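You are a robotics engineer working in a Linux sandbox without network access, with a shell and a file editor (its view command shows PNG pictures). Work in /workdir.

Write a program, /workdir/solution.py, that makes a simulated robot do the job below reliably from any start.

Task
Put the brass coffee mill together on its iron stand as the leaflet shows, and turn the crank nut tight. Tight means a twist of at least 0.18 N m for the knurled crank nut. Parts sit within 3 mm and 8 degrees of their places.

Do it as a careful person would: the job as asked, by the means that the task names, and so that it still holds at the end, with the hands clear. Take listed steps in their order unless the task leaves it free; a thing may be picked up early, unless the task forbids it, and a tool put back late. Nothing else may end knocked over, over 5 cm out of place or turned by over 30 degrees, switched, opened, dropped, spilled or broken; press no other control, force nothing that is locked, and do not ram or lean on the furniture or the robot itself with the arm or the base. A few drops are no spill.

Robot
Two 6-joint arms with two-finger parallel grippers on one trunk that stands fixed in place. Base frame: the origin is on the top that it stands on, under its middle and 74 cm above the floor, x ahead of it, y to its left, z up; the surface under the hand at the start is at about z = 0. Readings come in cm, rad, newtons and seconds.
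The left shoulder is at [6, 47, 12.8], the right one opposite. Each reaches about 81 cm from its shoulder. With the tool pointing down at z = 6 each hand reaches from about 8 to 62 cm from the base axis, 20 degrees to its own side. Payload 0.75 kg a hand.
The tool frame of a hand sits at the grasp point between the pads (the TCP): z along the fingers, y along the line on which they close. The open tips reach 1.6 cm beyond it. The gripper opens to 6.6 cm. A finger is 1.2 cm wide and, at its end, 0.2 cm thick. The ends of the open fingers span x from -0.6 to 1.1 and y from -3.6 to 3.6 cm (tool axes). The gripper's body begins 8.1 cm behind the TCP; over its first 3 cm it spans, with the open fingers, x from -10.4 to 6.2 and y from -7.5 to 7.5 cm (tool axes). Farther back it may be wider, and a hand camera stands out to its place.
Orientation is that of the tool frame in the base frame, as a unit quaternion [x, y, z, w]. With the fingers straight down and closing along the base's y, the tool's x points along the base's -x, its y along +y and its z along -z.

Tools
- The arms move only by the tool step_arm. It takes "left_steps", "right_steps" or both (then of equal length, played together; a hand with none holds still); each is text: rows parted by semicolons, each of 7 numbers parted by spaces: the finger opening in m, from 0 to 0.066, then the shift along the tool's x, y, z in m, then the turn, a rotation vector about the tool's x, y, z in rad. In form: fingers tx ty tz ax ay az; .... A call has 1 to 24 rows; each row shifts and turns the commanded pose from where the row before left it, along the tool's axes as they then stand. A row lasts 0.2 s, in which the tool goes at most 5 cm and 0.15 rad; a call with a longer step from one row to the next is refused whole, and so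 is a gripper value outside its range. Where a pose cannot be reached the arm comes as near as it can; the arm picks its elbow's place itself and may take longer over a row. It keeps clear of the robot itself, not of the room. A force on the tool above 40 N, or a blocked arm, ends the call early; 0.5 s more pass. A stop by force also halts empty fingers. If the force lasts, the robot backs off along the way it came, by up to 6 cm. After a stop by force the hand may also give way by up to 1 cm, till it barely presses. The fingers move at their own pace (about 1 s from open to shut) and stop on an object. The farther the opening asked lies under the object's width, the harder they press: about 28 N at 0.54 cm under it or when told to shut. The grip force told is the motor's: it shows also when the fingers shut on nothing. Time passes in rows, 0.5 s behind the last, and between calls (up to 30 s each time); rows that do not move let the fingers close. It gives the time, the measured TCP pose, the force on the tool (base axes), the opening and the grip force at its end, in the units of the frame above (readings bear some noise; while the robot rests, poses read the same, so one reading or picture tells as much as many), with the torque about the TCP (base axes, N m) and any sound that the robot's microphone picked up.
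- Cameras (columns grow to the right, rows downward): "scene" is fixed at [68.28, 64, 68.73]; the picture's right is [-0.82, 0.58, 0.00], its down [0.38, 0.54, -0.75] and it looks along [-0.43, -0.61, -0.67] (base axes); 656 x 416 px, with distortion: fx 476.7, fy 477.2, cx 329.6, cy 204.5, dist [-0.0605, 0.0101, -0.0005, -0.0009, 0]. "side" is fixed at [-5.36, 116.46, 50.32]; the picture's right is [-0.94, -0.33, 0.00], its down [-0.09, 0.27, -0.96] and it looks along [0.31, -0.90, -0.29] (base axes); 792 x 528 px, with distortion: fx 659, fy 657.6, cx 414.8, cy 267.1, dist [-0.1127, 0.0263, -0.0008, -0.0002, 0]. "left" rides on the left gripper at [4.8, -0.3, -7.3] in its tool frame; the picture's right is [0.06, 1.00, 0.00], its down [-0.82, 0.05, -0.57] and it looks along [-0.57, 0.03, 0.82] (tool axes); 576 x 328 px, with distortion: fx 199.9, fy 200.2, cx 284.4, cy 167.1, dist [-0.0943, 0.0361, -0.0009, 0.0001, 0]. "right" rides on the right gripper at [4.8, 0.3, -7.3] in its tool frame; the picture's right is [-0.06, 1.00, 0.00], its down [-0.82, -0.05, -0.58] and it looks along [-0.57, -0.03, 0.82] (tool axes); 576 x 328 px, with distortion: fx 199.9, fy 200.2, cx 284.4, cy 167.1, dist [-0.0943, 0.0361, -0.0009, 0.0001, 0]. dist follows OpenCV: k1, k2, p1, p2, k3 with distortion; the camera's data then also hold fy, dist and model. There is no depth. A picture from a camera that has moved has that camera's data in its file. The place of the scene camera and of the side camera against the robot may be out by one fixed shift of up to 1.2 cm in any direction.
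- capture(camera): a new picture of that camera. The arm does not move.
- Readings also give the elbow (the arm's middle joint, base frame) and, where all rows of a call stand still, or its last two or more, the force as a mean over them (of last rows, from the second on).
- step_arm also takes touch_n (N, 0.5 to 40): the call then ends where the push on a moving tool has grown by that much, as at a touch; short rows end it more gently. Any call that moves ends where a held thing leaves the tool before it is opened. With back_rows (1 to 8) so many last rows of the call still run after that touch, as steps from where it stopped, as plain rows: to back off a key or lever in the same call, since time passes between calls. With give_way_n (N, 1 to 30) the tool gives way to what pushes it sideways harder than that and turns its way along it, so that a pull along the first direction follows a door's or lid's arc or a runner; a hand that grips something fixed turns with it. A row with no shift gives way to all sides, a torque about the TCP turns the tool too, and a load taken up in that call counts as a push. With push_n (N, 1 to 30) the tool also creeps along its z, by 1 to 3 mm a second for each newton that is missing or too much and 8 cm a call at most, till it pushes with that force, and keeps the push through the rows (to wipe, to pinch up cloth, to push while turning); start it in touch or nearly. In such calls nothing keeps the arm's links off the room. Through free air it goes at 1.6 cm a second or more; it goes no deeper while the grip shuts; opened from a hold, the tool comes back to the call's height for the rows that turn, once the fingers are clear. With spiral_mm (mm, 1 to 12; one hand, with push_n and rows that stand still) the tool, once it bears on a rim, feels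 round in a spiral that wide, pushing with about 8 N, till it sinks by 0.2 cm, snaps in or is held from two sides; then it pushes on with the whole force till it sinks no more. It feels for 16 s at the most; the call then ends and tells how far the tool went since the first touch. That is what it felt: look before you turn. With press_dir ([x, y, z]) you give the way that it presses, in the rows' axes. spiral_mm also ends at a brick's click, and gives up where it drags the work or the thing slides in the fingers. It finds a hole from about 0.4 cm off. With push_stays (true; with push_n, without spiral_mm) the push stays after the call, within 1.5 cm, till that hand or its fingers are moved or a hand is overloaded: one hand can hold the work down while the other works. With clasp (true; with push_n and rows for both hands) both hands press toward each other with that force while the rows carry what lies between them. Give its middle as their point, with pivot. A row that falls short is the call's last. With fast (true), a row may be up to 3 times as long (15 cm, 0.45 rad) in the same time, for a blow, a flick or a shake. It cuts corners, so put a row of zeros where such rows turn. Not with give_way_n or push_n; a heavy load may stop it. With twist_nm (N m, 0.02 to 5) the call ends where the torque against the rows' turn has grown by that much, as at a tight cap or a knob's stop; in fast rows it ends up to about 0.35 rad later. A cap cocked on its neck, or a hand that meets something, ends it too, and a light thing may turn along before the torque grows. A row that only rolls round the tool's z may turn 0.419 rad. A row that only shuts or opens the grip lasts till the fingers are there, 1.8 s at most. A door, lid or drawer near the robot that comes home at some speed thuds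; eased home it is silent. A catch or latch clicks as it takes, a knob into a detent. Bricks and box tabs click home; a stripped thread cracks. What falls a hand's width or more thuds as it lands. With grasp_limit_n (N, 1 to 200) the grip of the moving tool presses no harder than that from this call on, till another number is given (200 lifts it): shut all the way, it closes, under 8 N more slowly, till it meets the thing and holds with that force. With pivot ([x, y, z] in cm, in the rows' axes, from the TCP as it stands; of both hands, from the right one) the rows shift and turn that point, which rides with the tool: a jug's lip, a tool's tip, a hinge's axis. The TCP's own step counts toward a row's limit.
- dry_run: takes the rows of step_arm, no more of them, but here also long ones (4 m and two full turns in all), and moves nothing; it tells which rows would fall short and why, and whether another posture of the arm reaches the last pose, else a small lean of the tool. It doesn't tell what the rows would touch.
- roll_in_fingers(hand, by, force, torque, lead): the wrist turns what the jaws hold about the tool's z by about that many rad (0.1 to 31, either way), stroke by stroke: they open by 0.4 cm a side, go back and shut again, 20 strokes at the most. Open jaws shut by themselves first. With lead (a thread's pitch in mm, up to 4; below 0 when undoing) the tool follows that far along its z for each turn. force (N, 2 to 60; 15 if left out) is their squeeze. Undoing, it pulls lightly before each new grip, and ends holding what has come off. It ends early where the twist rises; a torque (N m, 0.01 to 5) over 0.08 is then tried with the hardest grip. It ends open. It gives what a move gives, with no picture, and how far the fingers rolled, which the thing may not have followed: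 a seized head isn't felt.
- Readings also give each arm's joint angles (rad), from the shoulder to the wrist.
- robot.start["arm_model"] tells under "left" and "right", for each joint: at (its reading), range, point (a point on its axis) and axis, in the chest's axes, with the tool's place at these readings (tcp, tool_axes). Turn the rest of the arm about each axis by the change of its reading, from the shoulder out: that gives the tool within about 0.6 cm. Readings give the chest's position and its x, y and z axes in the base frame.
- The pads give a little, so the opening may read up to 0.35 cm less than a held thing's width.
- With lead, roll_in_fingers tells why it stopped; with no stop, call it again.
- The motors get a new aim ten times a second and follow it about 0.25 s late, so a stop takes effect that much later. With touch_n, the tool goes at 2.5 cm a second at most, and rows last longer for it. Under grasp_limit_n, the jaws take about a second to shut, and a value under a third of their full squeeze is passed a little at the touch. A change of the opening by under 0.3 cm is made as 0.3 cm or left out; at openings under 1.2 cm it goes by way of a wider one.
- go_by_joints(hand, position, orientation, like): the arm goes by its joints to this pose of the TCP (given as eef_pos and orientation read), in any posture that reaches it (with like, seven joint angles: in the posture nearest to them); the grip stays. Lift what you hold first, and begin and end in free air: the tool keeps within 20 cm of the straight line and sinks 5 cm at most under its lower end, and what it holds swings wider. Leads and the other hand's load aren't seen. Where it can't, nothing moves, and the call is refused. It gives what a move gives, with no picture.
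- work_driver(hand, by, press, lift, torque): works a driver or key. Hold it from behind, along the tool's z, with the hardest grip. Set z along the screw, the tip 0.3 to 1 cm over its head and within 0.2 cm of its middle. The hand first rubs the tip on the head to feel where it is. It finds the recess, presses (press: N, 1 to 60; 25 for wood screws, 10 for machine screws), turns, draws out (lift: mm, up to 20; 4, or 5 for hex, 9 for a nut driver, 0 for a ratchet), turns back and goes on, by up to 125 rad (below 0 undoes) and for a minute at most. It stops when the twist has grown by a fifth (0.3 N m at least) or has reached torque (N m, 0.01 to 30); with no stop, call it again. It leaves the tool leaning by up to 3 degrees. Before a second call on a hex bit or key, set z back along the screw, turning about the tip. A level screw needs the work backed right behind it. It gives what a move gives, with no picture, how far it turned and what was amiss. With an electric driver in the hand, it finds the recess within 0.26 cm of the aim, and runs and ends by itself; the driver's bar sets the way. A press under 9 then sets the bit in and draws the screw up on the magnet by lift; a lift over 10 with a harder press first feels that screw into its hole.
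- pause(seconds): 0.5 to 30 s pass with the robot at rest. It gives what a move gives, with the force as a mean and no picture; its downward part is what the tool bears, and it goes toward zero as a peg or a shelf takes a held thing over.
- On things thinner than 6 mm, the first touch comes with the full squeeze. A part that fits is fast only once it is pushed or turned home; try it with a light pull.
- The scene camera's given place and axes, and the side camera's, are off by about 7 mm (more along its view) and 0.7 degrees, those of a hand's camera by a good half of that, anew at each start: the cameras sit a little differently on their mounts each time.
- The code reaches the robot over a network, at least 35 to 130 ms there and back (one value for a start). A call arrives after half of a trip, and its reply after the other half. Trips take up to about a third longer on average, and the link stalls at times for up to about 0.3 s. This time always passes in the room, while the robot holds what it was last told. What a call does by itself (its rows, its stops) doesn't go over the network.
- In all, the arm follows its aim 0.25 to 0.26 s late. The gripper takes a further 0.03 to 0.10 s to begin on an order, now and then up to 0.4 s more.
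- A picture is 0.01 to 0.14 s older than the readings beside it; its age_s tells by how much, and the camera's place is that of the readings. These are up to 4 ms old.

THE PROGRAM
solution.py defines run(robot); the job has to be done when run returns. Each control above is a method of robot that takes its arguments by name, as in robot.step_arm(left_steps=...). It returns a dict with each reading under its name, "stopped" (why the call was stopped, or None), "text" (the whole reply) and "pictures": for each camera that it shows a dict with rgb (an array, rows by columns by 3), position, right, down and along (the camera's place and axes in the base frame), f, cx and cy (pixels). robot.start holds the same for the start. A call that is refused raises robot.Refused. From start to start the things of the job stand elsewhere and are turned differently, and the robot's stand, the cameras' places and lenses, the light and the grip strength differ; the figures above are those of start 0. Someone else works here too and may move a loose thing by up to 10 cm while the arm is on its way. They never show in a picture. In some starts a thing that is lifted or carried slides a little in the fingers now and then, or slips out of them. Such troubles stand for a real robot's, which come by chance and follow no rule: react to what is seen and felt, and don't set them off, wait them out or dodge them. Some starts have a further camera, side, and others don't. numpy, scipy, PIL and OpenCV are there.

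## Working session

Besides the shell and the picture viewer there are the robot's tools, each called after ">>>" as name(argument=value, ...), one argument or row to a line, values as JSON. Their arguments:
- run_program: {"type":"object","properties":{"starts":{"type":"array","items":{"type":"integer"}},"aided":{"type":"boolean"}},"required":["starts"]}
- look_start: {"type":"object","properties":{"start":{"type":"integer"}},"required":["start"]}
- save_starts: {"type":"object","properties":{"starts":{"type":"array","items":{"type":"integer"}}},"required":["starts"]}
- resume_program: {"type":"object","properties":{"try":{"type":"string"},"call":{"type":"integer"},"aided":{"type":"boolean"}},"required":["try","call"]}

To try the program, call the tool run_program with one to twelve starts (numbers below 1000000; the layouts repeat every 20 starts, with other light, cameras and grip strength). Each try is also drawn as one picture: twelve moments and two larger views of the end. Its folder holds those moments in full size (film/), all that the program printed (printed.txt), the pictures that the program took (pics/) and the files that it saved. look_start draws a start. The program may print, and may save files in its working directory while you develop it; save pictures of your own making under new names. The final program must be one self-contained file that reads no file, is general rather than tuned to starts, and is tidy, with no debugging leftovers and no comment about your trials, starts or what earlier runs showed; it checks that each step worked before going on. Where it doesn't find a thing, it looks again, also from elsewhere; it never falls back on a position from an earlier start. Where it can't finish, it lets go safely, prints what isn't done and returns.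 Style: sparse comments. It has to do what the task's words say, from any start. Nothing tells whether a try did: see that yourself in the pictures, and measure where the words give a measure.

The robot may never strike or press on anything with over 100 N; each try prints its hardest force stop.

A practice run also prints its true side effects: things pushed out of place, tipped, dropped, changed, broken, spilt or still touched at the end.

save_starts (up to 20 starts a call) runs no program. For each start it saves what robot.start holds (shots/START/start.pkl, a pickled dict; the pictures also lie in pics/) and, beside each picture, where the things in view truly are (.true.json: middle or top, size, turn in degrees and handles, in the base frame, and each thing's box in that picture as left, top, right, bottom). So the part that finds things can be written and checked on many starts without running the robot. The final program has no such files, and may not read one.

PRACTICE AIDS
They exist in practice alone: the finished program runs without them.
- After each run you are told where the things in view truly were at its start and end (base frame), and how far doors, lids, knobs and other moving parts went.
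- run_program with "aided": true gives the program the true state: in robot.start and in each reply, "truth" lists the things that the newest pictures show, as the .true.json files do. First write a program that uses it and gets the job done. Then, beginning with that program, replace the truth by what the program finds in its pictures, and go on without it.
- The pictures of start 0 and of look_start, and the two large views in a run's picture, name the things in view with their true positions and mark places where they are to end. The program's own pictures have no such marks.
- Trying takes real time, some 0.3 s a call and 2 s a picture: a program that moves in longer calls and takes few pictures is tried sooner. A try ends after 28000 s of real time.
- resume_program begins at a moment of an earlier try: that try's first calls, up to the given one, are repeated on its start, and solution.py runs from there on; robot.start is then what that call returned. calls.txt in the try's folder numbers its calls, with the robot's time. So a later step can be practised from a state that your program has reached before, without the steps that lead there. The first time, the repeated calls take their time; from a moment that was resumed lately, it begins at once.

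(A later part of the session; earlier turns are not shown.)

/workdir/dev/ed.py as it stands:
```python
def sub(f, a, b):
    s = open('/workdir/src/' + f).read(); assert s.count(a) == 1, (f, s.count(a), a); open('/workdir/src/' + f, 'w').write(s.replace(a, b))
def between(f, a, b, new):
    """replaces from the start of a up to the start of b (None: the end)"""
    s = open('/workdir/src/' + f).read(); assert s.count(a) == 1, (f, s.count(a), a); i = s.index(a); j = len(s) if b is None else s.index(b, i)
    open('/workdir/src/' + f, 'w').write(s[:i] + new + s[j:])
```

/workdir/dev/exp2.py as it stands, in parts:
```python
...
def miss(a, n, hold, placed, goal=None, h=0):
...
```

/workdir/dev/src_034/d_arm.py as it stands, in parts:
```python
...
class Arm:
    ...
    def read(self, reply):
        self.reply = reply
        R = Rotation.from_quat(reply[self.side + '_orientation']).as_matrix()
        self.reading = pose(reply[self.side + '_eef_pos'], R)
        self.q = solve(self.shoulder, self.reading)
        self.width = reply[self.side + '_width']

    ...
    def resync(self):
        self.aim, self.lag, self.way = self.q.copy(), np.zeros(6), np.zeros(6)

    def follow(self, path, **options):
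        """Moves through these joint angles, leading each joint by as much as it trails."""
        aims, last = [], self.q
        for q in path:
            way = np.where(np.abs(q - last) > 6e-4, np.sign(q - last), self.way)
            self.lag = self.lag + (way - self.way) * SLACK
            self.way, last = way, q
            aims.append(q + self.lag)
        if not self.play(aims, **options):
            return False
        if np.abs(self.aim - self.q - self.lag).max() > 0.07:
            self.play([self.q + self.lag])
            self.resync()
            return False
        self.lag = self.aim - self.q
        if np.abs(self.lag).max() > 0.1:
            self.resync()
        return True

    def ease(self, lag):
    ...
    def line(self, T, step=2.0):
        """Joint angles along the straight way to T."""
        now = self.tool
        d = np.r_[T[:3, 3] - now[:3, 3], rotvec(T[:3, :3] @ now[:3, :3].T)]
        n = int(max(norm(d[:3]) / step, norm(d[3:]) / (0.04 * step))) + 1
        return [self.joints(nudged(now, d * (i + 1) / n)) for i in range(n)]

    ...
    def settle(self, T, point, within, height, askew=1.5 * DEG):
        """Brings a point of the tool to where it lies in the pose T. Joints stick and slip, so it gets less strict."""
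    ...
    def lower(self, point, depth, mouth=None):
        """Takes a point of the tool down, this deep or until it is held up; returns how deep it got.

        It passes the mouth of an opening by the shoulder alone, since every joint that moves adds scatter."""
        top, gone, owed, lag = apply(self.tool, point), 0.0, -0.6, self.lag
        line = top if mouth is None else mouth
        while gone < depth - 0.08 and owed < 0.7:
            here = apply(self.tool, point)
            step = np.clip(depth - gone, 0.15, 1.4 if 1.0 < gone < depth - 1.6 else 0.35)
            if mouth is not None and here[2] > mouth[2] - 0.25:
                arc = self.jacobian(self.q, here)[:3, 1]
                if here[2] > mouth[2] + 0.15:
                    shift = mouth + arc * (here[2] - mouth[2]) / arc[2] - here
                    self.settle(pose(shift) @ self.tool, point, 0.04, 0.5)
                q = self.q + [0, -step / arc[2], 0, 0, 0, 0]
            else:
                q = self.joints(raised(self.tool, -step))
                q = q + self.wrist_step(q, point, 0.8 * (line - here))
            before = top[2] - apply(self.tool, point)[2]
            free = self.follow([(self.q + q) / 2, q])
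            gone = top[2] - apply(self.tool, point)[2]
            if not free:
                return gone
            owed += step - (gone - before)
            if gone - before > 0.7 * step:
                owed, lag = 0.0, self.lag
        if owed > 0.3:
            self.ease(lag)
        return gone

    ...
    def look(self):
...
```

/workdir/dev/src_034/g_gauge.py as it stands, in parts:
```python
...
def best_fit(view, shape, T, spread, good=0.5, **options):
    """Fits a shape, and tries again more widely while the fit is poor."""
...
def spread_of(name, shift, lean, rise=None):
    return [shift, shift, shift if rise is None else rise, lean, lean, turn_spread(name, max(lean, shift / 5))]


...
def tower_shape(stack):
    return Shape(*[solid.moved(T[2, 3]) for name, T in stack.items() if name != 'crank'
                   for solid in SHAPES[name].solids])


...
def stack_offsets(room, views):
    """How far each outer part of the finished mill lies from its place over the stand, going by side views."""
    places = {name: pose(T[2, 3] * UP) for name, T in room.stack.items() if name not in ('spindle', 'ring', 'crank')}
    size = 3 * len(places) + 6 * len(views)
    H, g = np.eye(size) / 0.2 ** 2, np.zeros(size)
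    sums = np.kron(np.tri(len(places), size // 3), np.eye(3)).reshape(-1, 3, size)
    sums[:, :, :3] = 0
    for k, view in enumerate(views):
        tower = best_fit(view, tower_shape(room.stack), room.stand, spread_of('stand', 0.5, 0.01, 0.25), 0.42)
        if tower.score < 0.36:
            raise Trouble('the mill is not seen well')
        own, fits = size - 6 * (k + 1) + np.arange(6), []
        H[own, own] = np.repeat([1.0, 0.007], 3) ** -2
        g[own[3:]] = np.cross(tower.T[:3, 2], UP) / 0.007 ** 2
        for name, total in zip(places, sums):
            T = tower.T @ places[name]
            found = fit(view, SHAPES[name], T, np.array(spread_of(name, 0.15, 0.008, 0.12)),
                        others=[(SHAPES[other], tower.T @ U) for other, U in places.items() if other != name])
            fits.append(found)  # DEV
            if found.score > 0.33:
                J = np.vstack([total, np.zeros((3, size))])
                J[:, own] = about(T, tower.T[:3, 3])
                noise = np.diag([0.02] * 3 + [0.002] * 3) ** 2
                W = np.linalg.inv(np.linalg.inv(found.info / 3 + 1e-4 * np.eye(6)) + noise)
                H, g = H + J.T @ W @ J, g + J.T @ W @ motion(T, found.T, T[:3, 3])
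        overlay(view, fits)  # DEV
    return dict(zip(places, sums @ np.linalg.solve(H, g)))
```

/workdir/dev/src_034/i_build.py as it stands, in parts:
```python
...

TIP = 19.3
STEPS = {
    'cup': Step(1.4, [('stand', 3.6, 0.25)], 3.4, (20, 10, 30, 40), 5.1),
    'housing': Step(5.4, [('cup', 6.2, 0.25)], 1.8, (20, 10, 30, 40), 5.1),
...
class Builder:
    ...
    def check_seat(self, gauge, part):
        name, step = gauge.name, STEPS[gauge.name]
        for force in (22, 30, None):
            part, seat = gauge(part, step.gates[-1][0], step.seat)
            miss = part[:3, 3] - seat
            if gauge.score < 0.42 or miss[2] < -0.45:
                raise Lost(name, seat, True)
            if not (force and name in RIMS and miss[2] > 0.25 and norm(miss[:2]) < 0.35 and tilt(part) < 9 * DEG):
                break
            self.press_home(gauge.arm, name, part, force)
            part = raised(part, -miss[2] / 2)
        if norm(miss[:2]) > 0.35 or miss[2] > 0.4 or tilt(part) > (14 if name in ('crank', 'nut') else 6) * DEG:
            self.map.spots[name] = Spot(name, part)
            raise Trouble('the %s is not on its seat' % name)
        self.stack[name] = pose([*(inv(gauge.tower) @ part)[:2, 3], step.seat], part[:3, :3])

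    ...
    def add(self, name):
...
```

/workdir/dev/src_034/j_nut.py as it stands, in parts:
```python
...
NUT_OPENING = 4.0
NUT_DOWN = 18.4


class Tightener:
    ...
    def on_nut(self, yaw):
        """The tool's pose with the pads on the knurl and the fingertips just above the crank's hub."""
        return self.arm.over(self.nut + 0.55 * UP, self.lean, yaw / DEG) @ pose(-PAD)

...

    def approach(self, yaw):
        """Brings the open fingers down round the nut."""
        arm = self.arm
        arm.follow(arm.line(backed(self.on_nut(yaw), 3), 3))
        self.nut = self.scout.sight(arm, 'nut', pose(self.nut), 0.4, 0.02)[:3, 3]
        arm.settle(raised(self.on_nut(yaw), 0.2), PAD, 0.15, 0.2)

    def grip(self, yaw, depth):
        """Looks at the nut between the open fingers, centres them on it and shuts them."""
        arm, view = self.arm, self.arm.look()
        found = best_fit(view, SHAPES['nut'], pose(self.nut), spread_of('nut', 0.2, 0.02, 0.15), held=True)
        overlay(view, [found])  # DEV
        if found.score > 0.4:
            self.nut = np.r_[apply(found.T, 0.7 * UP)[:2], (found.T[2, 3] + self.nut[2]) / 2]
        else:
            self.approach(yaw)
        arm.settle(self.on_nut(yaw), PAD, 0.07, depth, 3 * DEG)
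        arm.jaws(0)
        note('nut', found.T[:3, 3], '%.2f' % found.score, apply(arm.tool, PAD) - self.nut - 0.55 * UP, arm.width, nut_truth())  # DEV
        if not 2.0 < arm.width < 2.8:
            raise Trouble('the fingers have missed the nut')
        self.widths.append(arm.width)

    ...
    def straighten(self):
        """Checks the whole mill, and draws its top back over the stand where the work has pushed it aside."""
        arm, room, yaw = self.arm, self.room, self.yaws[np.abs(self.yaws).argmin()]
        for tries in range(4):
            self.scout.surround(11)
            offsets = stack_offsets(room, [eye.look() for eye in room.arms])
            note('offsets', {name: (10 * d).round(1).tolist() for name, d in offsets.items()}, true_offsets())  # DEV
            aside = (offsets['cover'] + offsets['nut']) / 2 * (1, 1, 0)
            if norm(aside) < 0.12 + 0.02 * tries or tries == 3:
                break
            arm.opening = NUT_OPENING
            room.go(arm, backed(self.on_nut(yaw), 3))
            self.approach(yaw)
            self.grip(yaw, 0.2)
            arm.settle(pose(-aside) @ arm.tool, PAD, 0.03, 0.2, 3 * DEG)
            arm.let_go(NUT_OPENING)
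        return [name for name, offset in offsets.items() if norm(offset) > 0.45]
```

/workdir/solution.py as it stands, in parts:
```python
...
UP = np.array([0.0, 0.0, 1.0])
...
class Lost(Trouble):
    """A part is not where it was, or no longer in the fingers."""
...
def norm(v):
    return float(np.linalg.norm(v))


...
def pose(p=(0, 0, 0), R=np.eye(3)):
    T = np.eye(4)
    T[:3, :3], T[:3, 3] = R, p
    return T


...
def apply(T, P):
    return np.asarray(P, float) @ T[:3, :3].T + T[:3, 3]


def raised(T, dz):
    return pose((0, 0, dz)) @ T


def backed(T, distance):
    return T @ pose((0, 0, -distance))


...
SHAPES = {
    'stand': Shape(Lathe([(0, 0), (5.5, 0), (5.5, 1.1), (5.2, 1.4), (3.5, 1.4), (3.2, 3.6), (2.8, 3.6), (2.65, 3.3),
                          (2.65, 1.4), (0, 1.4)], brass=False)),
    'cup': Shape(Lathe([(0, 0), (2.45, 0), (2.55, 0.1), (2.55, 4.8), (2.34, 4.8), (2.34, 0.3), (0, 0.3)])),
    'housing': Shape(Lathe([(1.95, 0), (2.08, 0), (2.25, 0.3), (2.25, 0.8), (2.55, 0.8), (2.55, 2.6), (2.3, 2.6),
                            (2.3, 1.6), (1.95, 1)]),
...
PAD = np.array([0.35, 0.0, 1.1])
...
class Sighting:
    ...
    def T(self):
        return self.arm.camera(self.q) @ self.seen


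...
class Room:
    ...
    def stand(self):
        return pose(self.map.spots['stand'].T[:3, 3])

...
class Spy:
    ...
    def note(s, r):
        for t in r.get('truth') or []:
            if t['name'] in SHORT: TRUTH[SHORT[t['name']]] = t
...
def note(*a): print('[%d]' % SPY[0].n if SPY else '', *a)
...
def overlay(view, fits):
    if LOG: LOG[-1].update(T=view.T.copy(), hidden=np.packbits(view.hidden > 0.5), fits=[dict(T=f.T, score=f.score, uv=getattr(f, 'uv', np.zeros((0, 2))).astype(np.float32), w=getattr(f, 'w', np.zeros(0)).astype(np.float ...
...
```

```bash
cd /workdir && python3 - <<'E'
exec(open('dev/ed.py').read())
sub('d_arm.py', '''        self.lag = self.aim - self.q
        if np.abs(self.lag).max() > 0.1:
            self.resync()
        return True
''', '''        self.lag = self.aim - self.q
        return True
''')
sub('d_arm.py', '''        lag = self.lag
        for slack in np.linspace(1, 2.5, 12):
''', '''        if np.abs(self.lag).max() > 0.07:
            self.resync()
        lag = self.lag
        for slack in np.linspace(1, 2.5, 12):
''')
sub('d_arm.py', '''                    self.settle(pose(shift) @ self.tool, point, 0.04, 0.5)
''', '''                    self.settle(pose(shift) @ self.tool, point, 0.04, 0.5)
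                    lag = self.lag
''')
between('j_nut.py', '    def approach(self, yaw):', '    def grip(', '''    def approach(self, yaw):
        """Brings the open fingers down round the nut, which is found by way of the whole mill."""
        arm, high = self.arm, (self.nut[2] - self.room.stand[2, 3]) * UP
        arm.follow(arm.line(backed(self.on_nut(yaw), 3), 3))
        view, mill = arm.look(), tower_shape({**self.room.stack, 'nut': pose(high)})
        tower = best_fit(view, mill, pose(self.nut - high), spread_of('stand', 0.5, 0.015, 0.3))
        found = best_fit(view, SHAPES['nut'], pose(apply(tower.T, high)), spread_of('nut', 0.2, 0.02, 0.15))
        overlay(view, [tower, found])  # DEV
        note('approach', found.T[:3, 3] - self.nut, '%.2f %.2f' % (tower.score, found.score))  # DEV
        if found.score < 0.42:
            raise Lost('nut', self.nut)
        self.nut = found.T[:3, 3]
        arm.settle(raised(self.on_nut(yaw), 0.2), PAD, 0.15, 0.2)

''')
sub('j_nut.py', "if norm(offset) > 0.45]", "if norm(offset[:2]) > 0.4 or abs(offset[2]) > 0.5]")
sub('i_build.py', "if gauge.score < 0.42 or miss[2] < -0.45:", "if gauge.score < 0.42 or miss[2] < (NUT_DOWN - step.seat if name == 'nut' else 0) - 0.45:")
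sub('j_nut.py', "NUT_DOWN = 18.4\n", "")
sub('i_build.py', "TIP = 19.3\n", "TIP = 19.3\nNUT_DOWN = 18.4\n")
sub('g_gauge.py', "        own, fits = size - 6 * (k + 1) + np.arange(6), []\n", "        own = size - 6 * (k + 1) + np.arange(6)\n        fits = []  # DEV\n")
E
cat > final.sh <<'E'
#!/bin/bash
cd /workdir; cat src/*.py | grep -v '# DEV$' | python3 -c "import sys; sys.stdout.write(sys.stdin.read().rstrip() + '\n')" > solution.py
python3 -m py_compile solution.py && python3 dev/lint.py solution.py
E
chmod +x final.sh
cat > dev/lint.py <<'E'
import ast, sys, builtins, collections, re
src = open(sys.argv[1]).read(); tree = ast.parse(src)
for i, l in enumerate(src.split('\n'), 1):
    if len(l) > 120 or l != l.rstrip(): print('long/trailing', i, len(l), l.strip()[:60])
loads = collections.Counter(n.id for n in ast.walk(tree) if isinstance(n, ast.Name) and isinstance(n.ctx, ast.Load))
attrs = collections.Counter(n.attr for n in ast.walk(tree) if isinstance(n, ast.Attribute) and isinstance(n.ctx, ast.Load))
defined = set(dir(builtins))
for n in ast.walk(tree):
    if isinstance(n, (ast.FunctionDef, ast.ClassDef)):
        defined.add(n.name)
        if not loads[n.name] and not attrs[n.name] and not n.name.startswith('__') and n.name != 'run': print('unused def', n.name)
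    elif isinstance(n, ast.Name) and isinstance(n.ctx, ast.Store): defined.add(n.id)
    elif isinstance(n, ast.arg): defined.add(n.arg)
    elif isinstance(n, ast.alias): defined.add(n.asname or n.name)
    elif isinstance(n, ast.ExceptHandler) and n.name: defined.add(n.name)
    if isinstance(n, ast.Attribute) and isinstance(n.ctx, ast.Store) and not attrs[n.attr]: print('unused attr', n.attr, n.lineno)
print('undefined', [k for k in loads if k not in defined])
for n in tree.body:
    if isinstance(n, ast.Assign):
        for t in ast.walk(n):
            if isinstance(t, ast.Name) and isinstance(t.ctx, ast.Store) and not loads[t.id]: print('unused global', t.id)
for f in ast.walk(tree):
    if isinstance(f, ast.FunctionDef):
        used = {n.id for n in ast.walk(f) if isinstance(n, ast.Name) and isinstance(n.ctx, ast.Load)}
        for v in {n.id for n in ast.walk(f) if isinstance(n, ast.Name) and isinstance(n.ctx, ast.Store)} | {a.arg for a in f.args.args}:
            if v not in used and v not in ('_', 'self'): print('unused local', f.name, v)
print(len(src.split('\n')), 'lines')
E
./final.sh
```

```text
long/trailing 642 123 for T in [*standing_guesses(view, name, uv), *(toppled_guess
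long/trailing 969 121 worth *= np.exp(-0.5 * ((z - np.clip(z, low, high)) / np.hyp
long/trailing 1446 121 verdicts.append((weight * (1 if toppled(T) else 1.1), max(fi
unused def swing
undefined []
unused local fit last
unused local __init__ cost
2075 lines
```

```bash
cd /workdir && cat final.sh mk.sh && ./final.sh && wc -l solution.py && cat dev/ed.py && ls runs | tail -5
```

```text
#!/bin/bash
cd /workdir; cat src/*.py | grep -v '# DEV$' | python3 -c "import sys; sys.stdout.write(sys.stdin.read().rstrip() + '\n')" > solution.py
python3 -m py_compile solution.py && python3 dev/lint.py solution.py
#!/bin/bash
# usage: mk.sh extra files...
cd /workdir; cat src/*.py "$@" > solution.py; python3 -m py_compile solution.py
long/trailing 642 123 for T in [*standing_guesses(view, name, uv), *(toppled_guess
long/trailing 969 121 worth *= np.exp(-0.5 * ((z - np.clip(z, low, high)) / np.hyp
long/trailing 1446 121 verdicts.append((weight * (1 if toppled(T) else 1.1), max(fi
unused def swing
undefined []
unused local fit last
unused local __init__ cost
2075 lines
2074 solution.py
def sub(f, a, b):
    s = open('/workdir/src/' + f).read(); assert s.count(a) == 1, (f, s.count(a), a); open('/workdir/src/' + f, 'w').write(s.replace(a, b))
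def between(f, a, b, new):
    """replaces from the start of a up to the start of b (None: the end)"""
    s = open('/workdir/src/' + f).read(); assert s.count(a) == 1, (f, s.count(a), a); i = s.index(a); j = len(s) if b is None else s.index(b, i)
    open('/workdir/src/' + f, 'w').write(s[:i] + new + s[j:])
034_start34
034_start36
034_start37
034_start38
034_start39
```

```bash
cd /workdir && sed -n 1,520p solution.py
```

```text
"""Assembles the brass coffee mill on its stand and tightens the crank nut. Lengths are in cm."""
import collections
import copy
import functools
import itertools

import cv2
import numpy as np
from scipy.spatial.transform import Rotation

rng = np.random.default_rng(0)
UP = np.array([0.0, 0.0, 1.0])
DEG = np.pi / 180


class Trouble(Exception):
    """A step did not work out."""


class Lost(Trouble):
    """A part is not where it was, or no longer in the fingers."""

    def __init__(self, name, place, fell=False):
        super().__init__(('the %s has fallen' if fell else 'the %s is not where it was') % name)
        self.name, self.place, self.fell = name, place, fell


# ---------------------------------------------------------------- geometry

def unit(v):
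    return v / (np.linalg.norm(v, axis=-1, keepdims=True) + 1e-12)


def norm(v):
    return float(np.linalg.norm(v))


def wrap(a, period=2 * np.pi):
    return (a + period / 2) % period - period / 2


def rot(v):
    return cv2.Rodrigues(np.array(v, float))[0]


def rotvec(R):
    return Rotation.from_matrix(R).as_rotvec()


def rot_y(a):
    c, s = np.cos(a), np.sin(a)
    return np.array([[c, 0, s], [0, 1, 0], [-s, 0, c]])


def rot_z(a):
    c, s = np.cos(a), np.sin(a)
    return np.array([[c, -s, 0], [s, c, 0], [0, 0, 1]])


def pose(p=(0, 0, 0), R=np.eye(3)):
    T = np.eye(4)
    T[:3, :3], T[:3, 3] = R, p
    return T


def inv(T):
    return pose(-T[:3, :3].T @ T[:3, 3], T[:3, :3].T)


def apply(T, P):
    return np.asarray(P, float) @ T[:3, :3].T + T[:3, 3]


def raised(T, dz):
    return pose((0, 0, dz)) @ T


def backed(T, distance):
    return T @ pose((0, 0, -distance))


def nudged(T, d):
    """T shifted by d[:3] and turned about its own origin by d[3:]."""
    return pose(T[:3, 3] + d[:3], rot(d[3:]) @ T[:3, :3])


def swing(a, b):
    """The shortest rotation that takes direction a to direction b."""
    k = np.cross(a, b)
    return rot(unit(k) * np.arctan2(norm(k), np.dot(a, b)))


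def tilt(T):
    return float(np.arccos(np.clip(T[2, 2], -1, 1)))


def toppled(T):
    return tilt(T) > 50 * DEG


def level(yaw):
    return np.array([np.cos(yaw), np.sin(yaw), 0.0])


def circle(count):
    return np.array([level(2 * np.pi * k / count) for k in range(count)])


def attitude(yaw, lean):
    """Tool axes with the fingers down, leaning out towards yaw, and closing on a level line."""
    return rot_z(yaw) @ rot_y(np.pi - lean)


def facing(R):
    """The way that a tool with these axes leans out."""
    return np.arctan2(R[1, 1], R[0, 1]) - np.pi / 2


# ---------------------------------------------------------------- shapes

class Lathe:
    """A solid of revolution about an upright axis; outline is (radius, height), anticlockwise."""

    def __init__(self, outline, at=(0, 0, 0), brass=True):
        self.outline, self.at, self.brass = outline, np.array(at, float), brass
        self.a = np.array(outline, float)
        self.e = np.roll(self.a, -1, 0) - self.a
        self.n = unit(self.e[:, ::-1] * [1, -1])

    def moved(self, dz):
        return Lathe(self.outline, self.at + dz * UP, self.brass)

    def lowest(self, up):
        return (self.a @ (-norm(up[:2]), up[2])).min() + self.at @ up

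    def hits(self, eye, D):
        """For each ray eye + t D and each face, the least t at which they meet."""
        c, a, e, n = eye - self.at, self.a, self.e, self.n
        w = (n * a).sum(1)
        u0, u1, k = w - n[:, 1] * c[2], -n[:, 1] * D[:, 2:], n[:, 0] ** 2
        A = k * (D[:, :2] ** 2).sum(1)[:, None] - u1 * u1
        B = k * (D[:, :2] @ c[:2])[:, None] - u0 * u1
        disc = B * B - A * (k * (c[:2] @ c[:2]) - u0 * u0)
        out = np.full(A.shape, np.inf)
        with np.errstate(all='ignore'):
            for sign in (1, -1):
                t = (sign * np.sqrt(np.maximum(disc, 0)) - B) / A
                r, z = np.hypot(c[0] + t * D[:, :1], c[1] + t * D[:, 1:2]), c[2] + t * D[:, 2:]
                f = ((r - a[:, 0]) * e[:, 0] + (z - a[:, 1]) * e[:, 1]) / (e * e).sum(1)
                on = (f >= 0) & (f <= 1) & (t > 0) & (np.abs(r * n[:, 0] + z * n[:, 1] - w) < 1e-3)
                out = np.where(on & (t < out), t, out)
        return out

    def lines(self, eye, density):
        """Points on outlines and creases as seen from the eye, their tangents, and which are outlines."""
        c = eye - self.at
        far, towards = np.hypot(c[0], c[1]) + 1e-9, np.arctan2(c[1], c[0])
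        for (r, z), e, n1, n2 in zip(self.a, self.e, np.roll(self.n, 1, 0), self.n):
            step = np.hypot(far, c[2] - z) / density
            if r > 0:
                phi = np.linspace(0, 2 * np.pi, max(12, int(2 * np.pi * r / step)), endpoint=False)
                f1, f2 = (n[0] * (far * np.cos(phi) - r) + n[1] * (c[2] - z) > 0 for n in (n1, n2))
                outline = (f1 != f2) & (n1[0] * n2[1] > n1[1] * n2[0])
                keep = outline | (f1 & f2 & (n1 @ n2 < 0.6))
                cos, sin = np.cos(phi[keep] + towards), np.sin(phi[keep] + towards)
                yield np.c_[r * cos, r * sin, z + 0 * cos] + self.at, np.c_[-sin, cos, 0 * cos], outline[keep]
            if n2[0] > 0.02 and abs(r - n2[1] * (c[2] - z) / n2[0]) < far:
                half = np.arccos((r - n2[1] * (c[2] - z) / n2[0]) / far)
                count = max(1, round(norm(e) / step))
                f = (np.arange(count) + 0.5) / count
                for phi in (towards + half, towards - half):
                    out = np.array([np.cos(phi), np.sin(phi)])
                    yield (np.c_[np.outer(r + f * e[0], out), z + f * e[1]] + self.at,
                           np.tile(unit(np.r_[e[0] * out, e[1]]), (count, 1)), np.ones(count, bool))


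def outside(*excess):
    """Signed distance from a solid, given how far points lie beyond each of its bounds."""
    return np.sqrt(sum(np.maximum(e, 0) ** 2 for e in excess)) + np.minimum(functools.reduce(np.maximum, excess), 0)


class Drum:
    def __init__(self, radius, height, x=0.0):
        self.radius, self.height, self.x = radius, height, x

    def distance(self, P):
        x, y, z = P.T
        return outside(np.hypot(x - self.x, y) - self.radius, np.abs(z - self.height / 2) - self.height / 2)

    def skin(self):
        heights = np.linspace(0, self.height, int(self.height / 2.5) + 2)
        return np.vstack([circle(12) * self.radius + (self.x, 0, z) for z in heights])


class Box:
    def __init__(self, low, high, brass=True):
        self.low, self.high, self.brass = np.array(low, float), np.array(high, float), brass

    def moved(self, dz):
        return Box(self.low + dz * UP, self.high + dz * UP, self.brass)

    def lowest(self, up):
        return np.minimum(self.low * up, self.high * up).sum()

    def distance(self, P):
        return outside(*(np.abs(P - (self.low + self.high) / 2) - (self.high - self.low) / 2).T)

    def skin(self):
        P = np.array(list(itertools.product(*(np.linspace(a, b, int((b - a) / 2.6) + 2)
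                                              for a, b in zip(self.low, self.high)))))
        return P[self.distance(P) > -0.01]

    def hits(self, eye, D):
        a, b = (self.low - eye) / (D + 1e-12), (self.high - eye) / (D + 1e-12)
        near, far = np.minimum(a, b).max(1), np.maximum(a, b).min(1)
        return np.where((near < far)[:, None], np.c_[near, far], np.inf)

    def lines(self, eye, density):
        ends = np.array([self.low, self.high])
        facing = np.array([eye < self.low, eye > self.high])
        for axis, s1, s2 in itertools.product(range(3), (0, 1), (0, 1)):
            i, j = (axis + 1) % 3, (axis + 2) % 3
            if facing[s1, i] or facing[s2, j]:
                count = max(1, round(np.ptp(ends[:, axis]) * density / norm(eye - ends.mean(0))))
                P = np.zeros((count, 3))
                P[:, i], P[:, j] = ends[s1, i], ends[s2, j]
                P[:, axis] = np.linspace(*ends[:, axis], 2 * count + 1)[1::2]
                yield P, np.tile(np.eye(3)[axis], (count, 1)), np.full(count, facing[s1, i] != facing[s2, j])


class Shape:
    def __init__(self, *solids):
        self.solids = solids

    def skin(self):
        return np.vstack([solid.skin() for solid in self.solids])

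    def lowest(self, T):
        return T[2, 3] + min(solid.lowest(T[2, :3]) for solid in self.solids)

    def distance(self, T, P):
        P = apply(inv(T), P)
        return functools.reduce(np.minimum, (solid.distance(P) for solid in self.solids))

    def hits(self, eye, P):
        return np.hstack([solid.hits(eye, P - eye) for solid in self.solids])

    def first_hit(self, eye, P):
        """How far along the way from the eye to each point the shape is first met."""
        return self.hits(eye, P).min(1)

    def edges(self, eye, density):
        """Visible edge points, their tangents and weights, and which of them bound brass."""
        lines = [(*line, np.full(len(line[0]), solid.brass)) for solid in self.solids
                 for line in solid.lines(eye, density)]
        P, tangent, outline, brass = (np.concatenate(column) for column in zip(*lines))
        gap = (self.hits(eye, P) - 1) * np.linalg.norm(P - eye, axis=1)[:, None]
        visible = gap.min(1) > -0.12
        outer = outline & ~((gap > 0.25) & np.isfinite(gap)).any(1)
        return P[visible], tangent[visible], (0.4 + 0.3 * outline + 0.3 * outer)[visible], (brass & outer)[visible]


# Each part's origin is the middle of its foot; the crank's is that of its hub, with its bar along x.
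SHAPES = {
    'stand': Shape(Lathe([(0, 0), (5.5, 0), (5.5, 1.1), (5.2, 1.4), (3.5, 1.4), (3.2, 3.6), (2.8, 3.6), (2.65, 3.3),
                          (2.65, 1.4), (0, 1.4)], brass=False)),
    'cup': Shape(Lathe([(0, 0), (2.45, 0), (2.55, 0.1), (2.55, 4.8), (2.34, 4.8), (2.34, 0.3), (0, 0.3)])),
    'housing': Shape(Lathe([(1.95, 0), (2.08, 0), (2.25, 0.3), (2.25, 0.8), (2.55, 0.8), (2.55, 2.6), (2.3, 2.6),
                            (2.3, 1.6), (1.95, 1)]),
                     Lathe([(0.55, 0), (1.2, 0), (1.2, 1.2), (0.65, 1.2), (0.55, 0.95)])),
    'spindle': Shape(Lathe([(0, 0), (0.45, 0), (0.45, 1), (1.4, 1), (1.4, 1.2), (0.7, 3.07), (0.5, 3.07), (0.5, 12),
                            (0.42, 12), (0.42, 12.85), (0.29, 12.85), (0.29, 13.55), (0.2, 13.7), (0, 13.7)],
                           brass=False)),
    'ring': Shape(Lathe([(1.5, 0), (2.12, 0), (2.2, 0.1), (2.2, 2.23), (2.1, 2.4), (1.7, 2.4)], brass=False)),
    'barrel': Shape(Lathe([(2.31, 0), (2.55, 0), (2.55, 7), (2.31, 7)])),
    'bearing': Shape(Lathe([(1.9, 0), (2.1, 0), (2.25, 0.3), (2.25, 0.6), (2.55, 0.6), (2.55, 1), (1.9, 1)]),
                     Lathe([(0.53, 0), (0.9, 0), (0.9, 2.6), (0.78, 2.8), (0.53, 2.8)])),
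    'cover': Shape(Lathe([(1, 0), (2.55, 0), (2.55, 0.8), (2.39, 1.15), (1.98, 1.45), (1.15, 1.7), (0.95, 1.7)])),
    'crank': Shape(Lathe([(0, 0), (1.06, 0), (1.06, 0.95), (0, 0.95)]), Box((0.9, -0.57, 0), (7.75, 0.57, 0.32)),
                   Box((-0.36, -0.36, 0.94), (0.36, 0.36, 0.96), brass=False),
                   Lathe([(0, 0.32), (0.64, 0.32), (0.98, 0.9), (0.98, 2.65), (0.6, 3.3), (0, 3.3)], (7.27, 0, 0))),
    'nut': Shape(Lathe([(0, 0), (0.9, 0), (0.9, 0.22), (1.3, 0.22), (1.3, 1.25), (0.9, 1.55), (0.45, 1.75), (0, 1.8)])),
}
SIZE = {'stand': (5.5, 3.6), 'cup': (2.55, 4.8), 'housing': (2.55, 2.6), 'spindle': (1.4, 13.7), 'ring': (2.2, 2.4),
        'barrel': (2.55, 7.0), 'bearing': (2.55, 2.8), 'cover': (2.55, 1.7), 'crank': (1.06, 3.3), 'nut': (1.3, 1.8)}

# For a part that has toppled: the angles about its x axis at which it can lie, the point to take it by, its width
# there, and the tilt from which it still falls back on its foot.
Fallen = collections.namedtuple('Fallen', 'angles handle width steady')
FALLEN = {
    'cup': Fallen((90, 180), (0, 0, 2.6), 5.1, 20),
    'housing': Fallen((90, 180), (0, 0, 1.6), 5.1, 30),
    'spindle': Fallen((95,), (0, 0, 5.5), 1.0, -1),
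    'ring': Fallen((90, 180), (0, 0, 1.2), 4.4, 30),
    'barrel': Fallen((90, 180), (0, 0, 3.5), 5.1, 10),
    'bearing': Fallen((134, 180), (0, 0, 0.8), 5.1, 45),
    'cover': Fallen((90, 150, 180), (0, 0, 0.5), 5.1, 70),
    'crank': Fallen((90, -90), (7.27, 0, 1.9), 2.0, 5),
    'nut': Fallen((90, 150, 180), (0, 0, 0.85), 2.55, 30),
}

# A finger's outline as its camera sees it, in the tool frame with the jaws shut, and the rest of what it hides.
FINGER = np.array([(1.88, 2.57, -3.76), (0.86, 0.04, 1.63), (-0.11, -0.01, 1.5), (-2.6, 0.7, -5.07)])
FINGER_SHADE = np.array([(2.6, 4.5, -4.6), (-3.2, 1.0, -6.5), (-1.0, 6.0, -6.5)])
PAD = np.array([0.35, 0.0, 1.1])
FINGERTIP = np.array([0.7, 0.0, 1.6])


@functools.lru_cache(None)
def gripper(width):
    """Boxes in the tool frame that enclose the gripper."""
    boxes = [Box((-2.6, -7.5, -10.5), (2.2, 7.5, -8.1)), Box((-10.4, -2.4, -14), (-2.6, 2.4, -10)),
             Box((2.2, -1.8, -10.5), (6.2, 1.8, -7.2)), Box((-3.6, -3.6, -23), (3.6, 3.6, -10.5))]
    for x0, x1, thick, z0, z1 in ((-0.3, 0.9, 0.4, 0.7, 1.6), (-0.9, 1.3, 1.1, -0.8, 0.7),
                                  (-1.7, 1.7, 2.0, -2.8, -0.8), (-2.8, 2.4, 3.0, -8.1, -2.8)):
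        boxes += [Box((x0, y, z0), (x1, y + thick, z1)) for y in (width / 2, -width / 2 - thick)]
    return Shape(*boxes)


# Plain solids that enclose each part, for keeping clear of it.
BULK = {name: Shape(Drum(*size)) for name, size in SIZE.items()}
BULK.update(stand=Shape(Drum(5.5, 1.4), Drum(3.5, 3.6)), spindle=Shape(Drum(1.4, 3), Drum(0.5, 13.7)),
            crank=Shape(Drum(1.06, 0.95), Box((0.9, -0.57, 0), (7.3, 0.57, 0.32)), Drum(1, 3.3, 7.27)))


# ---------------------------------------------------------------- vision

class View:
    """A picture with its lens data; T is the camera's pose."""

    def __init__(self, pic):
        self.img = pic['rgb'].astype(np.float32)
        u, _, vt = np.linalg.svd(np.column_stack([pic['right'], pic['down'], pic['along']]))
        self.T = pose(pic['position'], u @ vt)
        self.f = np.array([pic['f'], pic.get('fy', pic['f'])], float)
        self.c = np.array([pic['cx'], pic['cy']], float)
        self.dist = np.array(pic.get('dist', np.zeros(5)), float)
        self.size = np.array(self.img.shape[1::-1])
        self.hidden = np.zeros(self.img.shape[:2], np.float32)

    def project(self, P):
        q = (P - self.T[:3, 3]) @ self.T[:3, :3]
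        z = np.maximum(q[..., 2], 1e-2)
        x, y = q[..., 0] / z, q[..., 1] / z
        r2 = np.minimum(x * x + y * y, 5.0)
        k1, k2, p1, p2, k3 = self.dist
        g = 1 + r2 * (k1 + r2 * (k2 + r2 * k3))
        return np.stack([x * g + 2 * p1 * x * y + p2 * (r2 + 2 * x * x),
                         y * g + p1 * (r2 + 2 * y * y) + 2 * p2 * x * y], -1) * self.f + self.c

    def rays(self, uv):
        K = np.array([[self.f[0], 0, self.c[0]], [0, self.f[1], self.c[1]], [0, 0, 1]])
        n = cv2.undistortPointsIter(np.array(uv, float).reshape(-1, 1, 2), K, self.dist, None, None, (3, 20, 1e-6))
        return unit(np.c_[n.reshape(-1, 2), np.ones(len(n))]) @ self.T[:3, :3].T

    def at(self, img, uv):
        uv = np.asarray(uv, np.float32)
        grid = uv.reshape(-1, uv.shape[-2], 2)
        out = cv2.remap(img, grid, None, cv2.INTER_LINEAR, borderMode=cv2.BORDER_REPLICATE)
        return out.reshape(uv.shape[:-1] + img.shape[2:])

    def shows(self, uv, behind_fingers=True):
        inside = ((uv > 2) & (uv < self.size - 3)).all(-1)
        return inside & (self.at(self.hidden, uv) < 0.5) if behind_fingers else inside

    def mask_fingers(self, tool, width):
        for side in (-1, 1):
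            outline = np.vstack([FINGER_SHADE[0], FINGER, FINGER_SHADE[1:]]) * [1, side, 1] + [0, side * width / 2, 0]
            fine = np.vstack([np.linspace(a, b, 8) for a, b in zip(outline, np.roll(outline, -1, 0))])
            cv2.fillPoly(self.hidden, [np.rint(self.project(apply(tool, fine))).astype(np.int32)], 1.0)
        self.hidden = cv2.dilate(self.hidden, np.ones((5, 5), np.uint8))


class Fit:
    """A shape's pose in one picture, with its information matrix and the share of its edges found."""

    def __init__(self, T, info, score, seen):
        self.T, self.info, self.score, self.seen = T, info, score, seen


def tint(rgb):
    return (rgb[..., 0] - rgb[..., 2]) / (rgb[..., 0] + rgb[..., 2] + 20)


def edge_strength(view, uv, normal, brass, reach):
    """Strength and likelihood of an edge along each normal, every half pixel from -reach to reach."""
    s = np.arange(-reach - 1, reach + 1.01, 0.5)
    line = uv[:, None] + normal[:, None] * s[:, None]
    along = (normal[:, ::-1] * [1, -1])[:, None]
    before, on, after = (view.at(view.img, line + k * along) for k in (-1.2, 0, 1.2))
    I = (before + on + after) / 3
    across = np.linalg.norm(I[:, 3:-1] - I[:, 1:-3], axis=2)
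    sideways = np.linalg.norm((after - before)[:, 2:-2], axis=2)
    gain = 10 / np.sqrt(I[:, 2:-2].mean(2) + 10)
    clean, light, colour = np.maximum(across - 0.5 * sideways, 0) * gain, I ** np.float32(1.3), tint(I)
    shadow = brass[:, None] * np.maximum(1 - np.abs(colour[:, 4:] - colour[:, :-4]) / 0.16, 0)
    return np.linalg.norm(light[:, 3:-1] - light[:, 1:-3], axis=2), clean / (clean + 15) * (1 - 0.65 * shadow)


def fit(view, shape, T, spread, others=(), held=False, tries=1500):
    """Fits a shape's edges to a picture; spread is a root of the covariance of the guess T, turns in its own axes."""
    spread = np.diag(spread) if np.ndim(spread) == 1 else spread
    spread = np.vstack([spread[:3], T[:3, :3] @ spread[3:]])
    prior = np.linalg.inv(spread @ spread.T)
    moved = np.zeros(6)
    reach = None
    for last in (0, 0, 0, 0, 1):
        eye = view.T[:3, 3]
        P, tangent, weight, brass = shape.edges(apply(inv(T), eye), view.f[0] / (3.0 if reach is None else 2.0))
        P, tangent = apply(T, P), tangent @ T[:3, :3].T
        uv = view.project(P)
        ok = view.shows(uv, not held) if len(P) else np.zeros(0, bool)
        for other, where in others:
            ok[ok] = other.first_hit(apply(inv(where), eye), apply(inv(where), P[ok])) > 0.98
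        if ok.sum() < 12:
            return Fit(T, np.zeros((6, 6)), 0.0, 0)
        P, tangent, weight, uv = P[ok], tangent[ok], weight[ok], uv[ok]
        normal = unit(view.project(P + 0.01 * tangent) - uv)[:, ::-1] * [1, -1]
        J = np.stack([((view.project(P + 0.01 * e) - uv) * normal).sum(1) * 100 for e in np.eye(3)], 1)
        J = np.c_[J, np.cross(P - T[:3, 3], J)]
        sway = np.sqrt(((J @ spread) ** 2).sum(1).mean())
        reach = int(np.clip(2.5 * sway + 2, 3, 30)) if reach is None else max(2, reach // 3)
        strength, likely = edge_strength(view, uv, normal, brass[ok], reach)
        d = np.zeros(6)
        if reach > 2:
            offsets = np.arange(len(P)) * likely.shape[1]
            scale = min(1.0, reach / (2.5 * sway))
            for level in range(4):
                guesses = d + rng.normal(size=(tries, 6)) @ spread.T * scale * 0.55 ** level
                guesses[0] = d
                table = cv2.GaussianBlur(likely, (0, 1), max(0.5, reach / 4 * 0.55 ** level)) * weight[:, None]
                index = np.clip(2 * (guesses @ J.T + reach) + 0.5, 0, likely.shape[1] - 1).astype(np.int32)
                cost = (((guesses + moved) @ prior) * (guesses + moved)).sum(1)
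                d = guesses[(table.take(index + offsets).sum(1) / weight.sum() - 0.003 * cost).argmax()]
        a, b, c = strength[:, :-2], strength[:, 1:-1], strength[:, 2:]
        peak = (b > a) & (b >= c)
        place = (np.arange(1, b.shape[1] + 1) + peak * 0.5 * (a - c) / np.minimum(a - 2 * b + c, -1e-6)) / 2 - reach
        for width in (1.5, 1.0, 0.7, 0.7, 0.55, 0.55):
            p = peak * likely[:, 1:-1] ** 2 * np.exp(-0.5 * ((place - (J @ d)[:, None]) / width) ** 2)
            total = p.sum(1) + 1e-9
            w = weight * total / (total + 0.08)
            info = (J * w[:, None]).T @ J
            d = np.linalg.solve(info + prior, J.T @ (w * (p * place).sum(1) / total) - prior @ moved)
        moved += d
        T = nudged(T, d)
        if reach == 2 and np.abs(J @ d).max() < 0.7:
            break
    result = Fit(T, info, w.sum() / weight.sum(), weight.sum())
    return result


def find_fingers(views, width):
    """Shift of the fingers from where the camera's given mount puts them; views are in the tool frame."""
    P, tangent = [], []
    for side in (-1, 1):
        corners = FINGER * [1, side, 1] + [0, side * width / 2, 0]
        for a, b, n in zip(corners, corners[1:], (24, 6, 24)):
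            P.append(np.linspace(a, b, n + 2)[1:-1])
            tangent.append(np.tile(unit(a - b) * side, (n, 1)))
    P, tangent = np.vstack(P), np.vstack(tangent)
    view, light = views[0], np.mean([np.sqrt(v.img.max(2)) for v in views], 0)
    normal = unit(view.project(P + 0.01 * tangent) - view.project(P))[:, ::-1] * [1, -1]
    shift = np.zeros(3)
    for spread, gap in ((0.5, 4), (0.2, 2.5), (0.08, 1.5), (0.03, 0.8), (0.012, 0.6)):
        guesses = shift + rng.normal(size=(2000, 3)) * spread
        uv = view.project(P + guesses[:, None])
        contrast = np.clip(view.at(light, uv + normal * gap) - view.at(light, uv - normal * gap), -3, 6).mean(1)
        shift = guesses[contrast.argmax()]
    return shift


BOARD_TOP = 1.2
IRON = ('stand', 'spindle', 'ring')
# The radius of the dark blob that a part makes on the table, and the heights at which its middle may appear.
BLOBS = {'stand': (5.5, [1.5]), 'cup': (2.5, [2.4, 3.8]), 'housing': (2.5, [1.4, 2.2]), 'spindle': (1.3, [1.5]),
         'ring': (2.5, [1.2]), 'barrel': (2.5, [1.5, 2.8, 4.1, 5.4, 6.7]), 'bearing': (2.5, [1.1]),
         'cover': (2.5, [0.7]), 'crank': (1.3, [1.7]), 'nut': (1.3, [0.9])}
SHAFTS = {'spindle': np.linspace((0, 0, 4), (0, 0, 13), 10), 'crank': np.linspace((0, 0, 0.16), (5.5, 0, 0.16), 10)}
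# What likeness a clear view of each part gives: some have edges that seldom show.
FULL_LIKENESS = {'stand': 0.4, 'cup': 0.38, 'housing': 0.33, 'spindle': 0.3, 'ring': 0.38, 'barrel': 0.38,
                 'bearing': 0.28, 'cover': 0.41, 'crank': 0.38, 'nut': 0.43}


def table_grid(step, z):
    X, Y = np.meshgrid(np.arange(-2, 60, step), np.arange(-48, 48, step))
    return np.dstack([X, Y, np.full(X.shape, z)])


def on_plane(view, uv, z):
    eye, ray = view.T[:3, 3], view.rays(uv)[0]
    return eye + ray * (z - eye[2]) / ray[2]


def steeply_seen(view, P, limit=2.1):
    eye = view.T[:3, 3]
    return view.shows(view.project(P)) & (np.linalg.norm(P - eye, axis=-1) < limit * (eye[2] - P[..., 2]))


def whiteness(view, P):
    """1 where these points show the board, -1 on the wooden table, 0 on anything dark or unseen."""
    uv = view.project(P)
    rgb = view.at(view.img, uv)
    return np.clip((0.19 - tint(rgb)) / 0.05, -1, 1) * (rgb[..., 2] > 55) * view.shows(uv)


def dark_blobs(view, radius):
    """Pixels where something of about this radius lies on the table. Brass and iron are dark in blue."""
    P = table_grid(radius / 4, 2.2)
    uv, valid = view.project(P), steeply_seen(view, P).astype(np.float32)
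    dark = -np.log(view.at(view.img, uv)[..., 2] + 25) * valid
    inner, outer = (cv2.GaussianBlur(dark, (0, 0), s) / (cv2.GaussianBlur(valid, (0, 0), s) + 1e-6) for s in (2.4, 5))
    contrast = (inner - outer) * valid
    return uv[(contrast > 0.13) & (contrast >= cv2.dilate(contrast, np.ones((7, 7))))]


def likeness(view, name, found):
    """How well a fit's edges and colours agree with the named part, and how much of it is in view."""
    if found.score < 0.4:
        return 0.0
```

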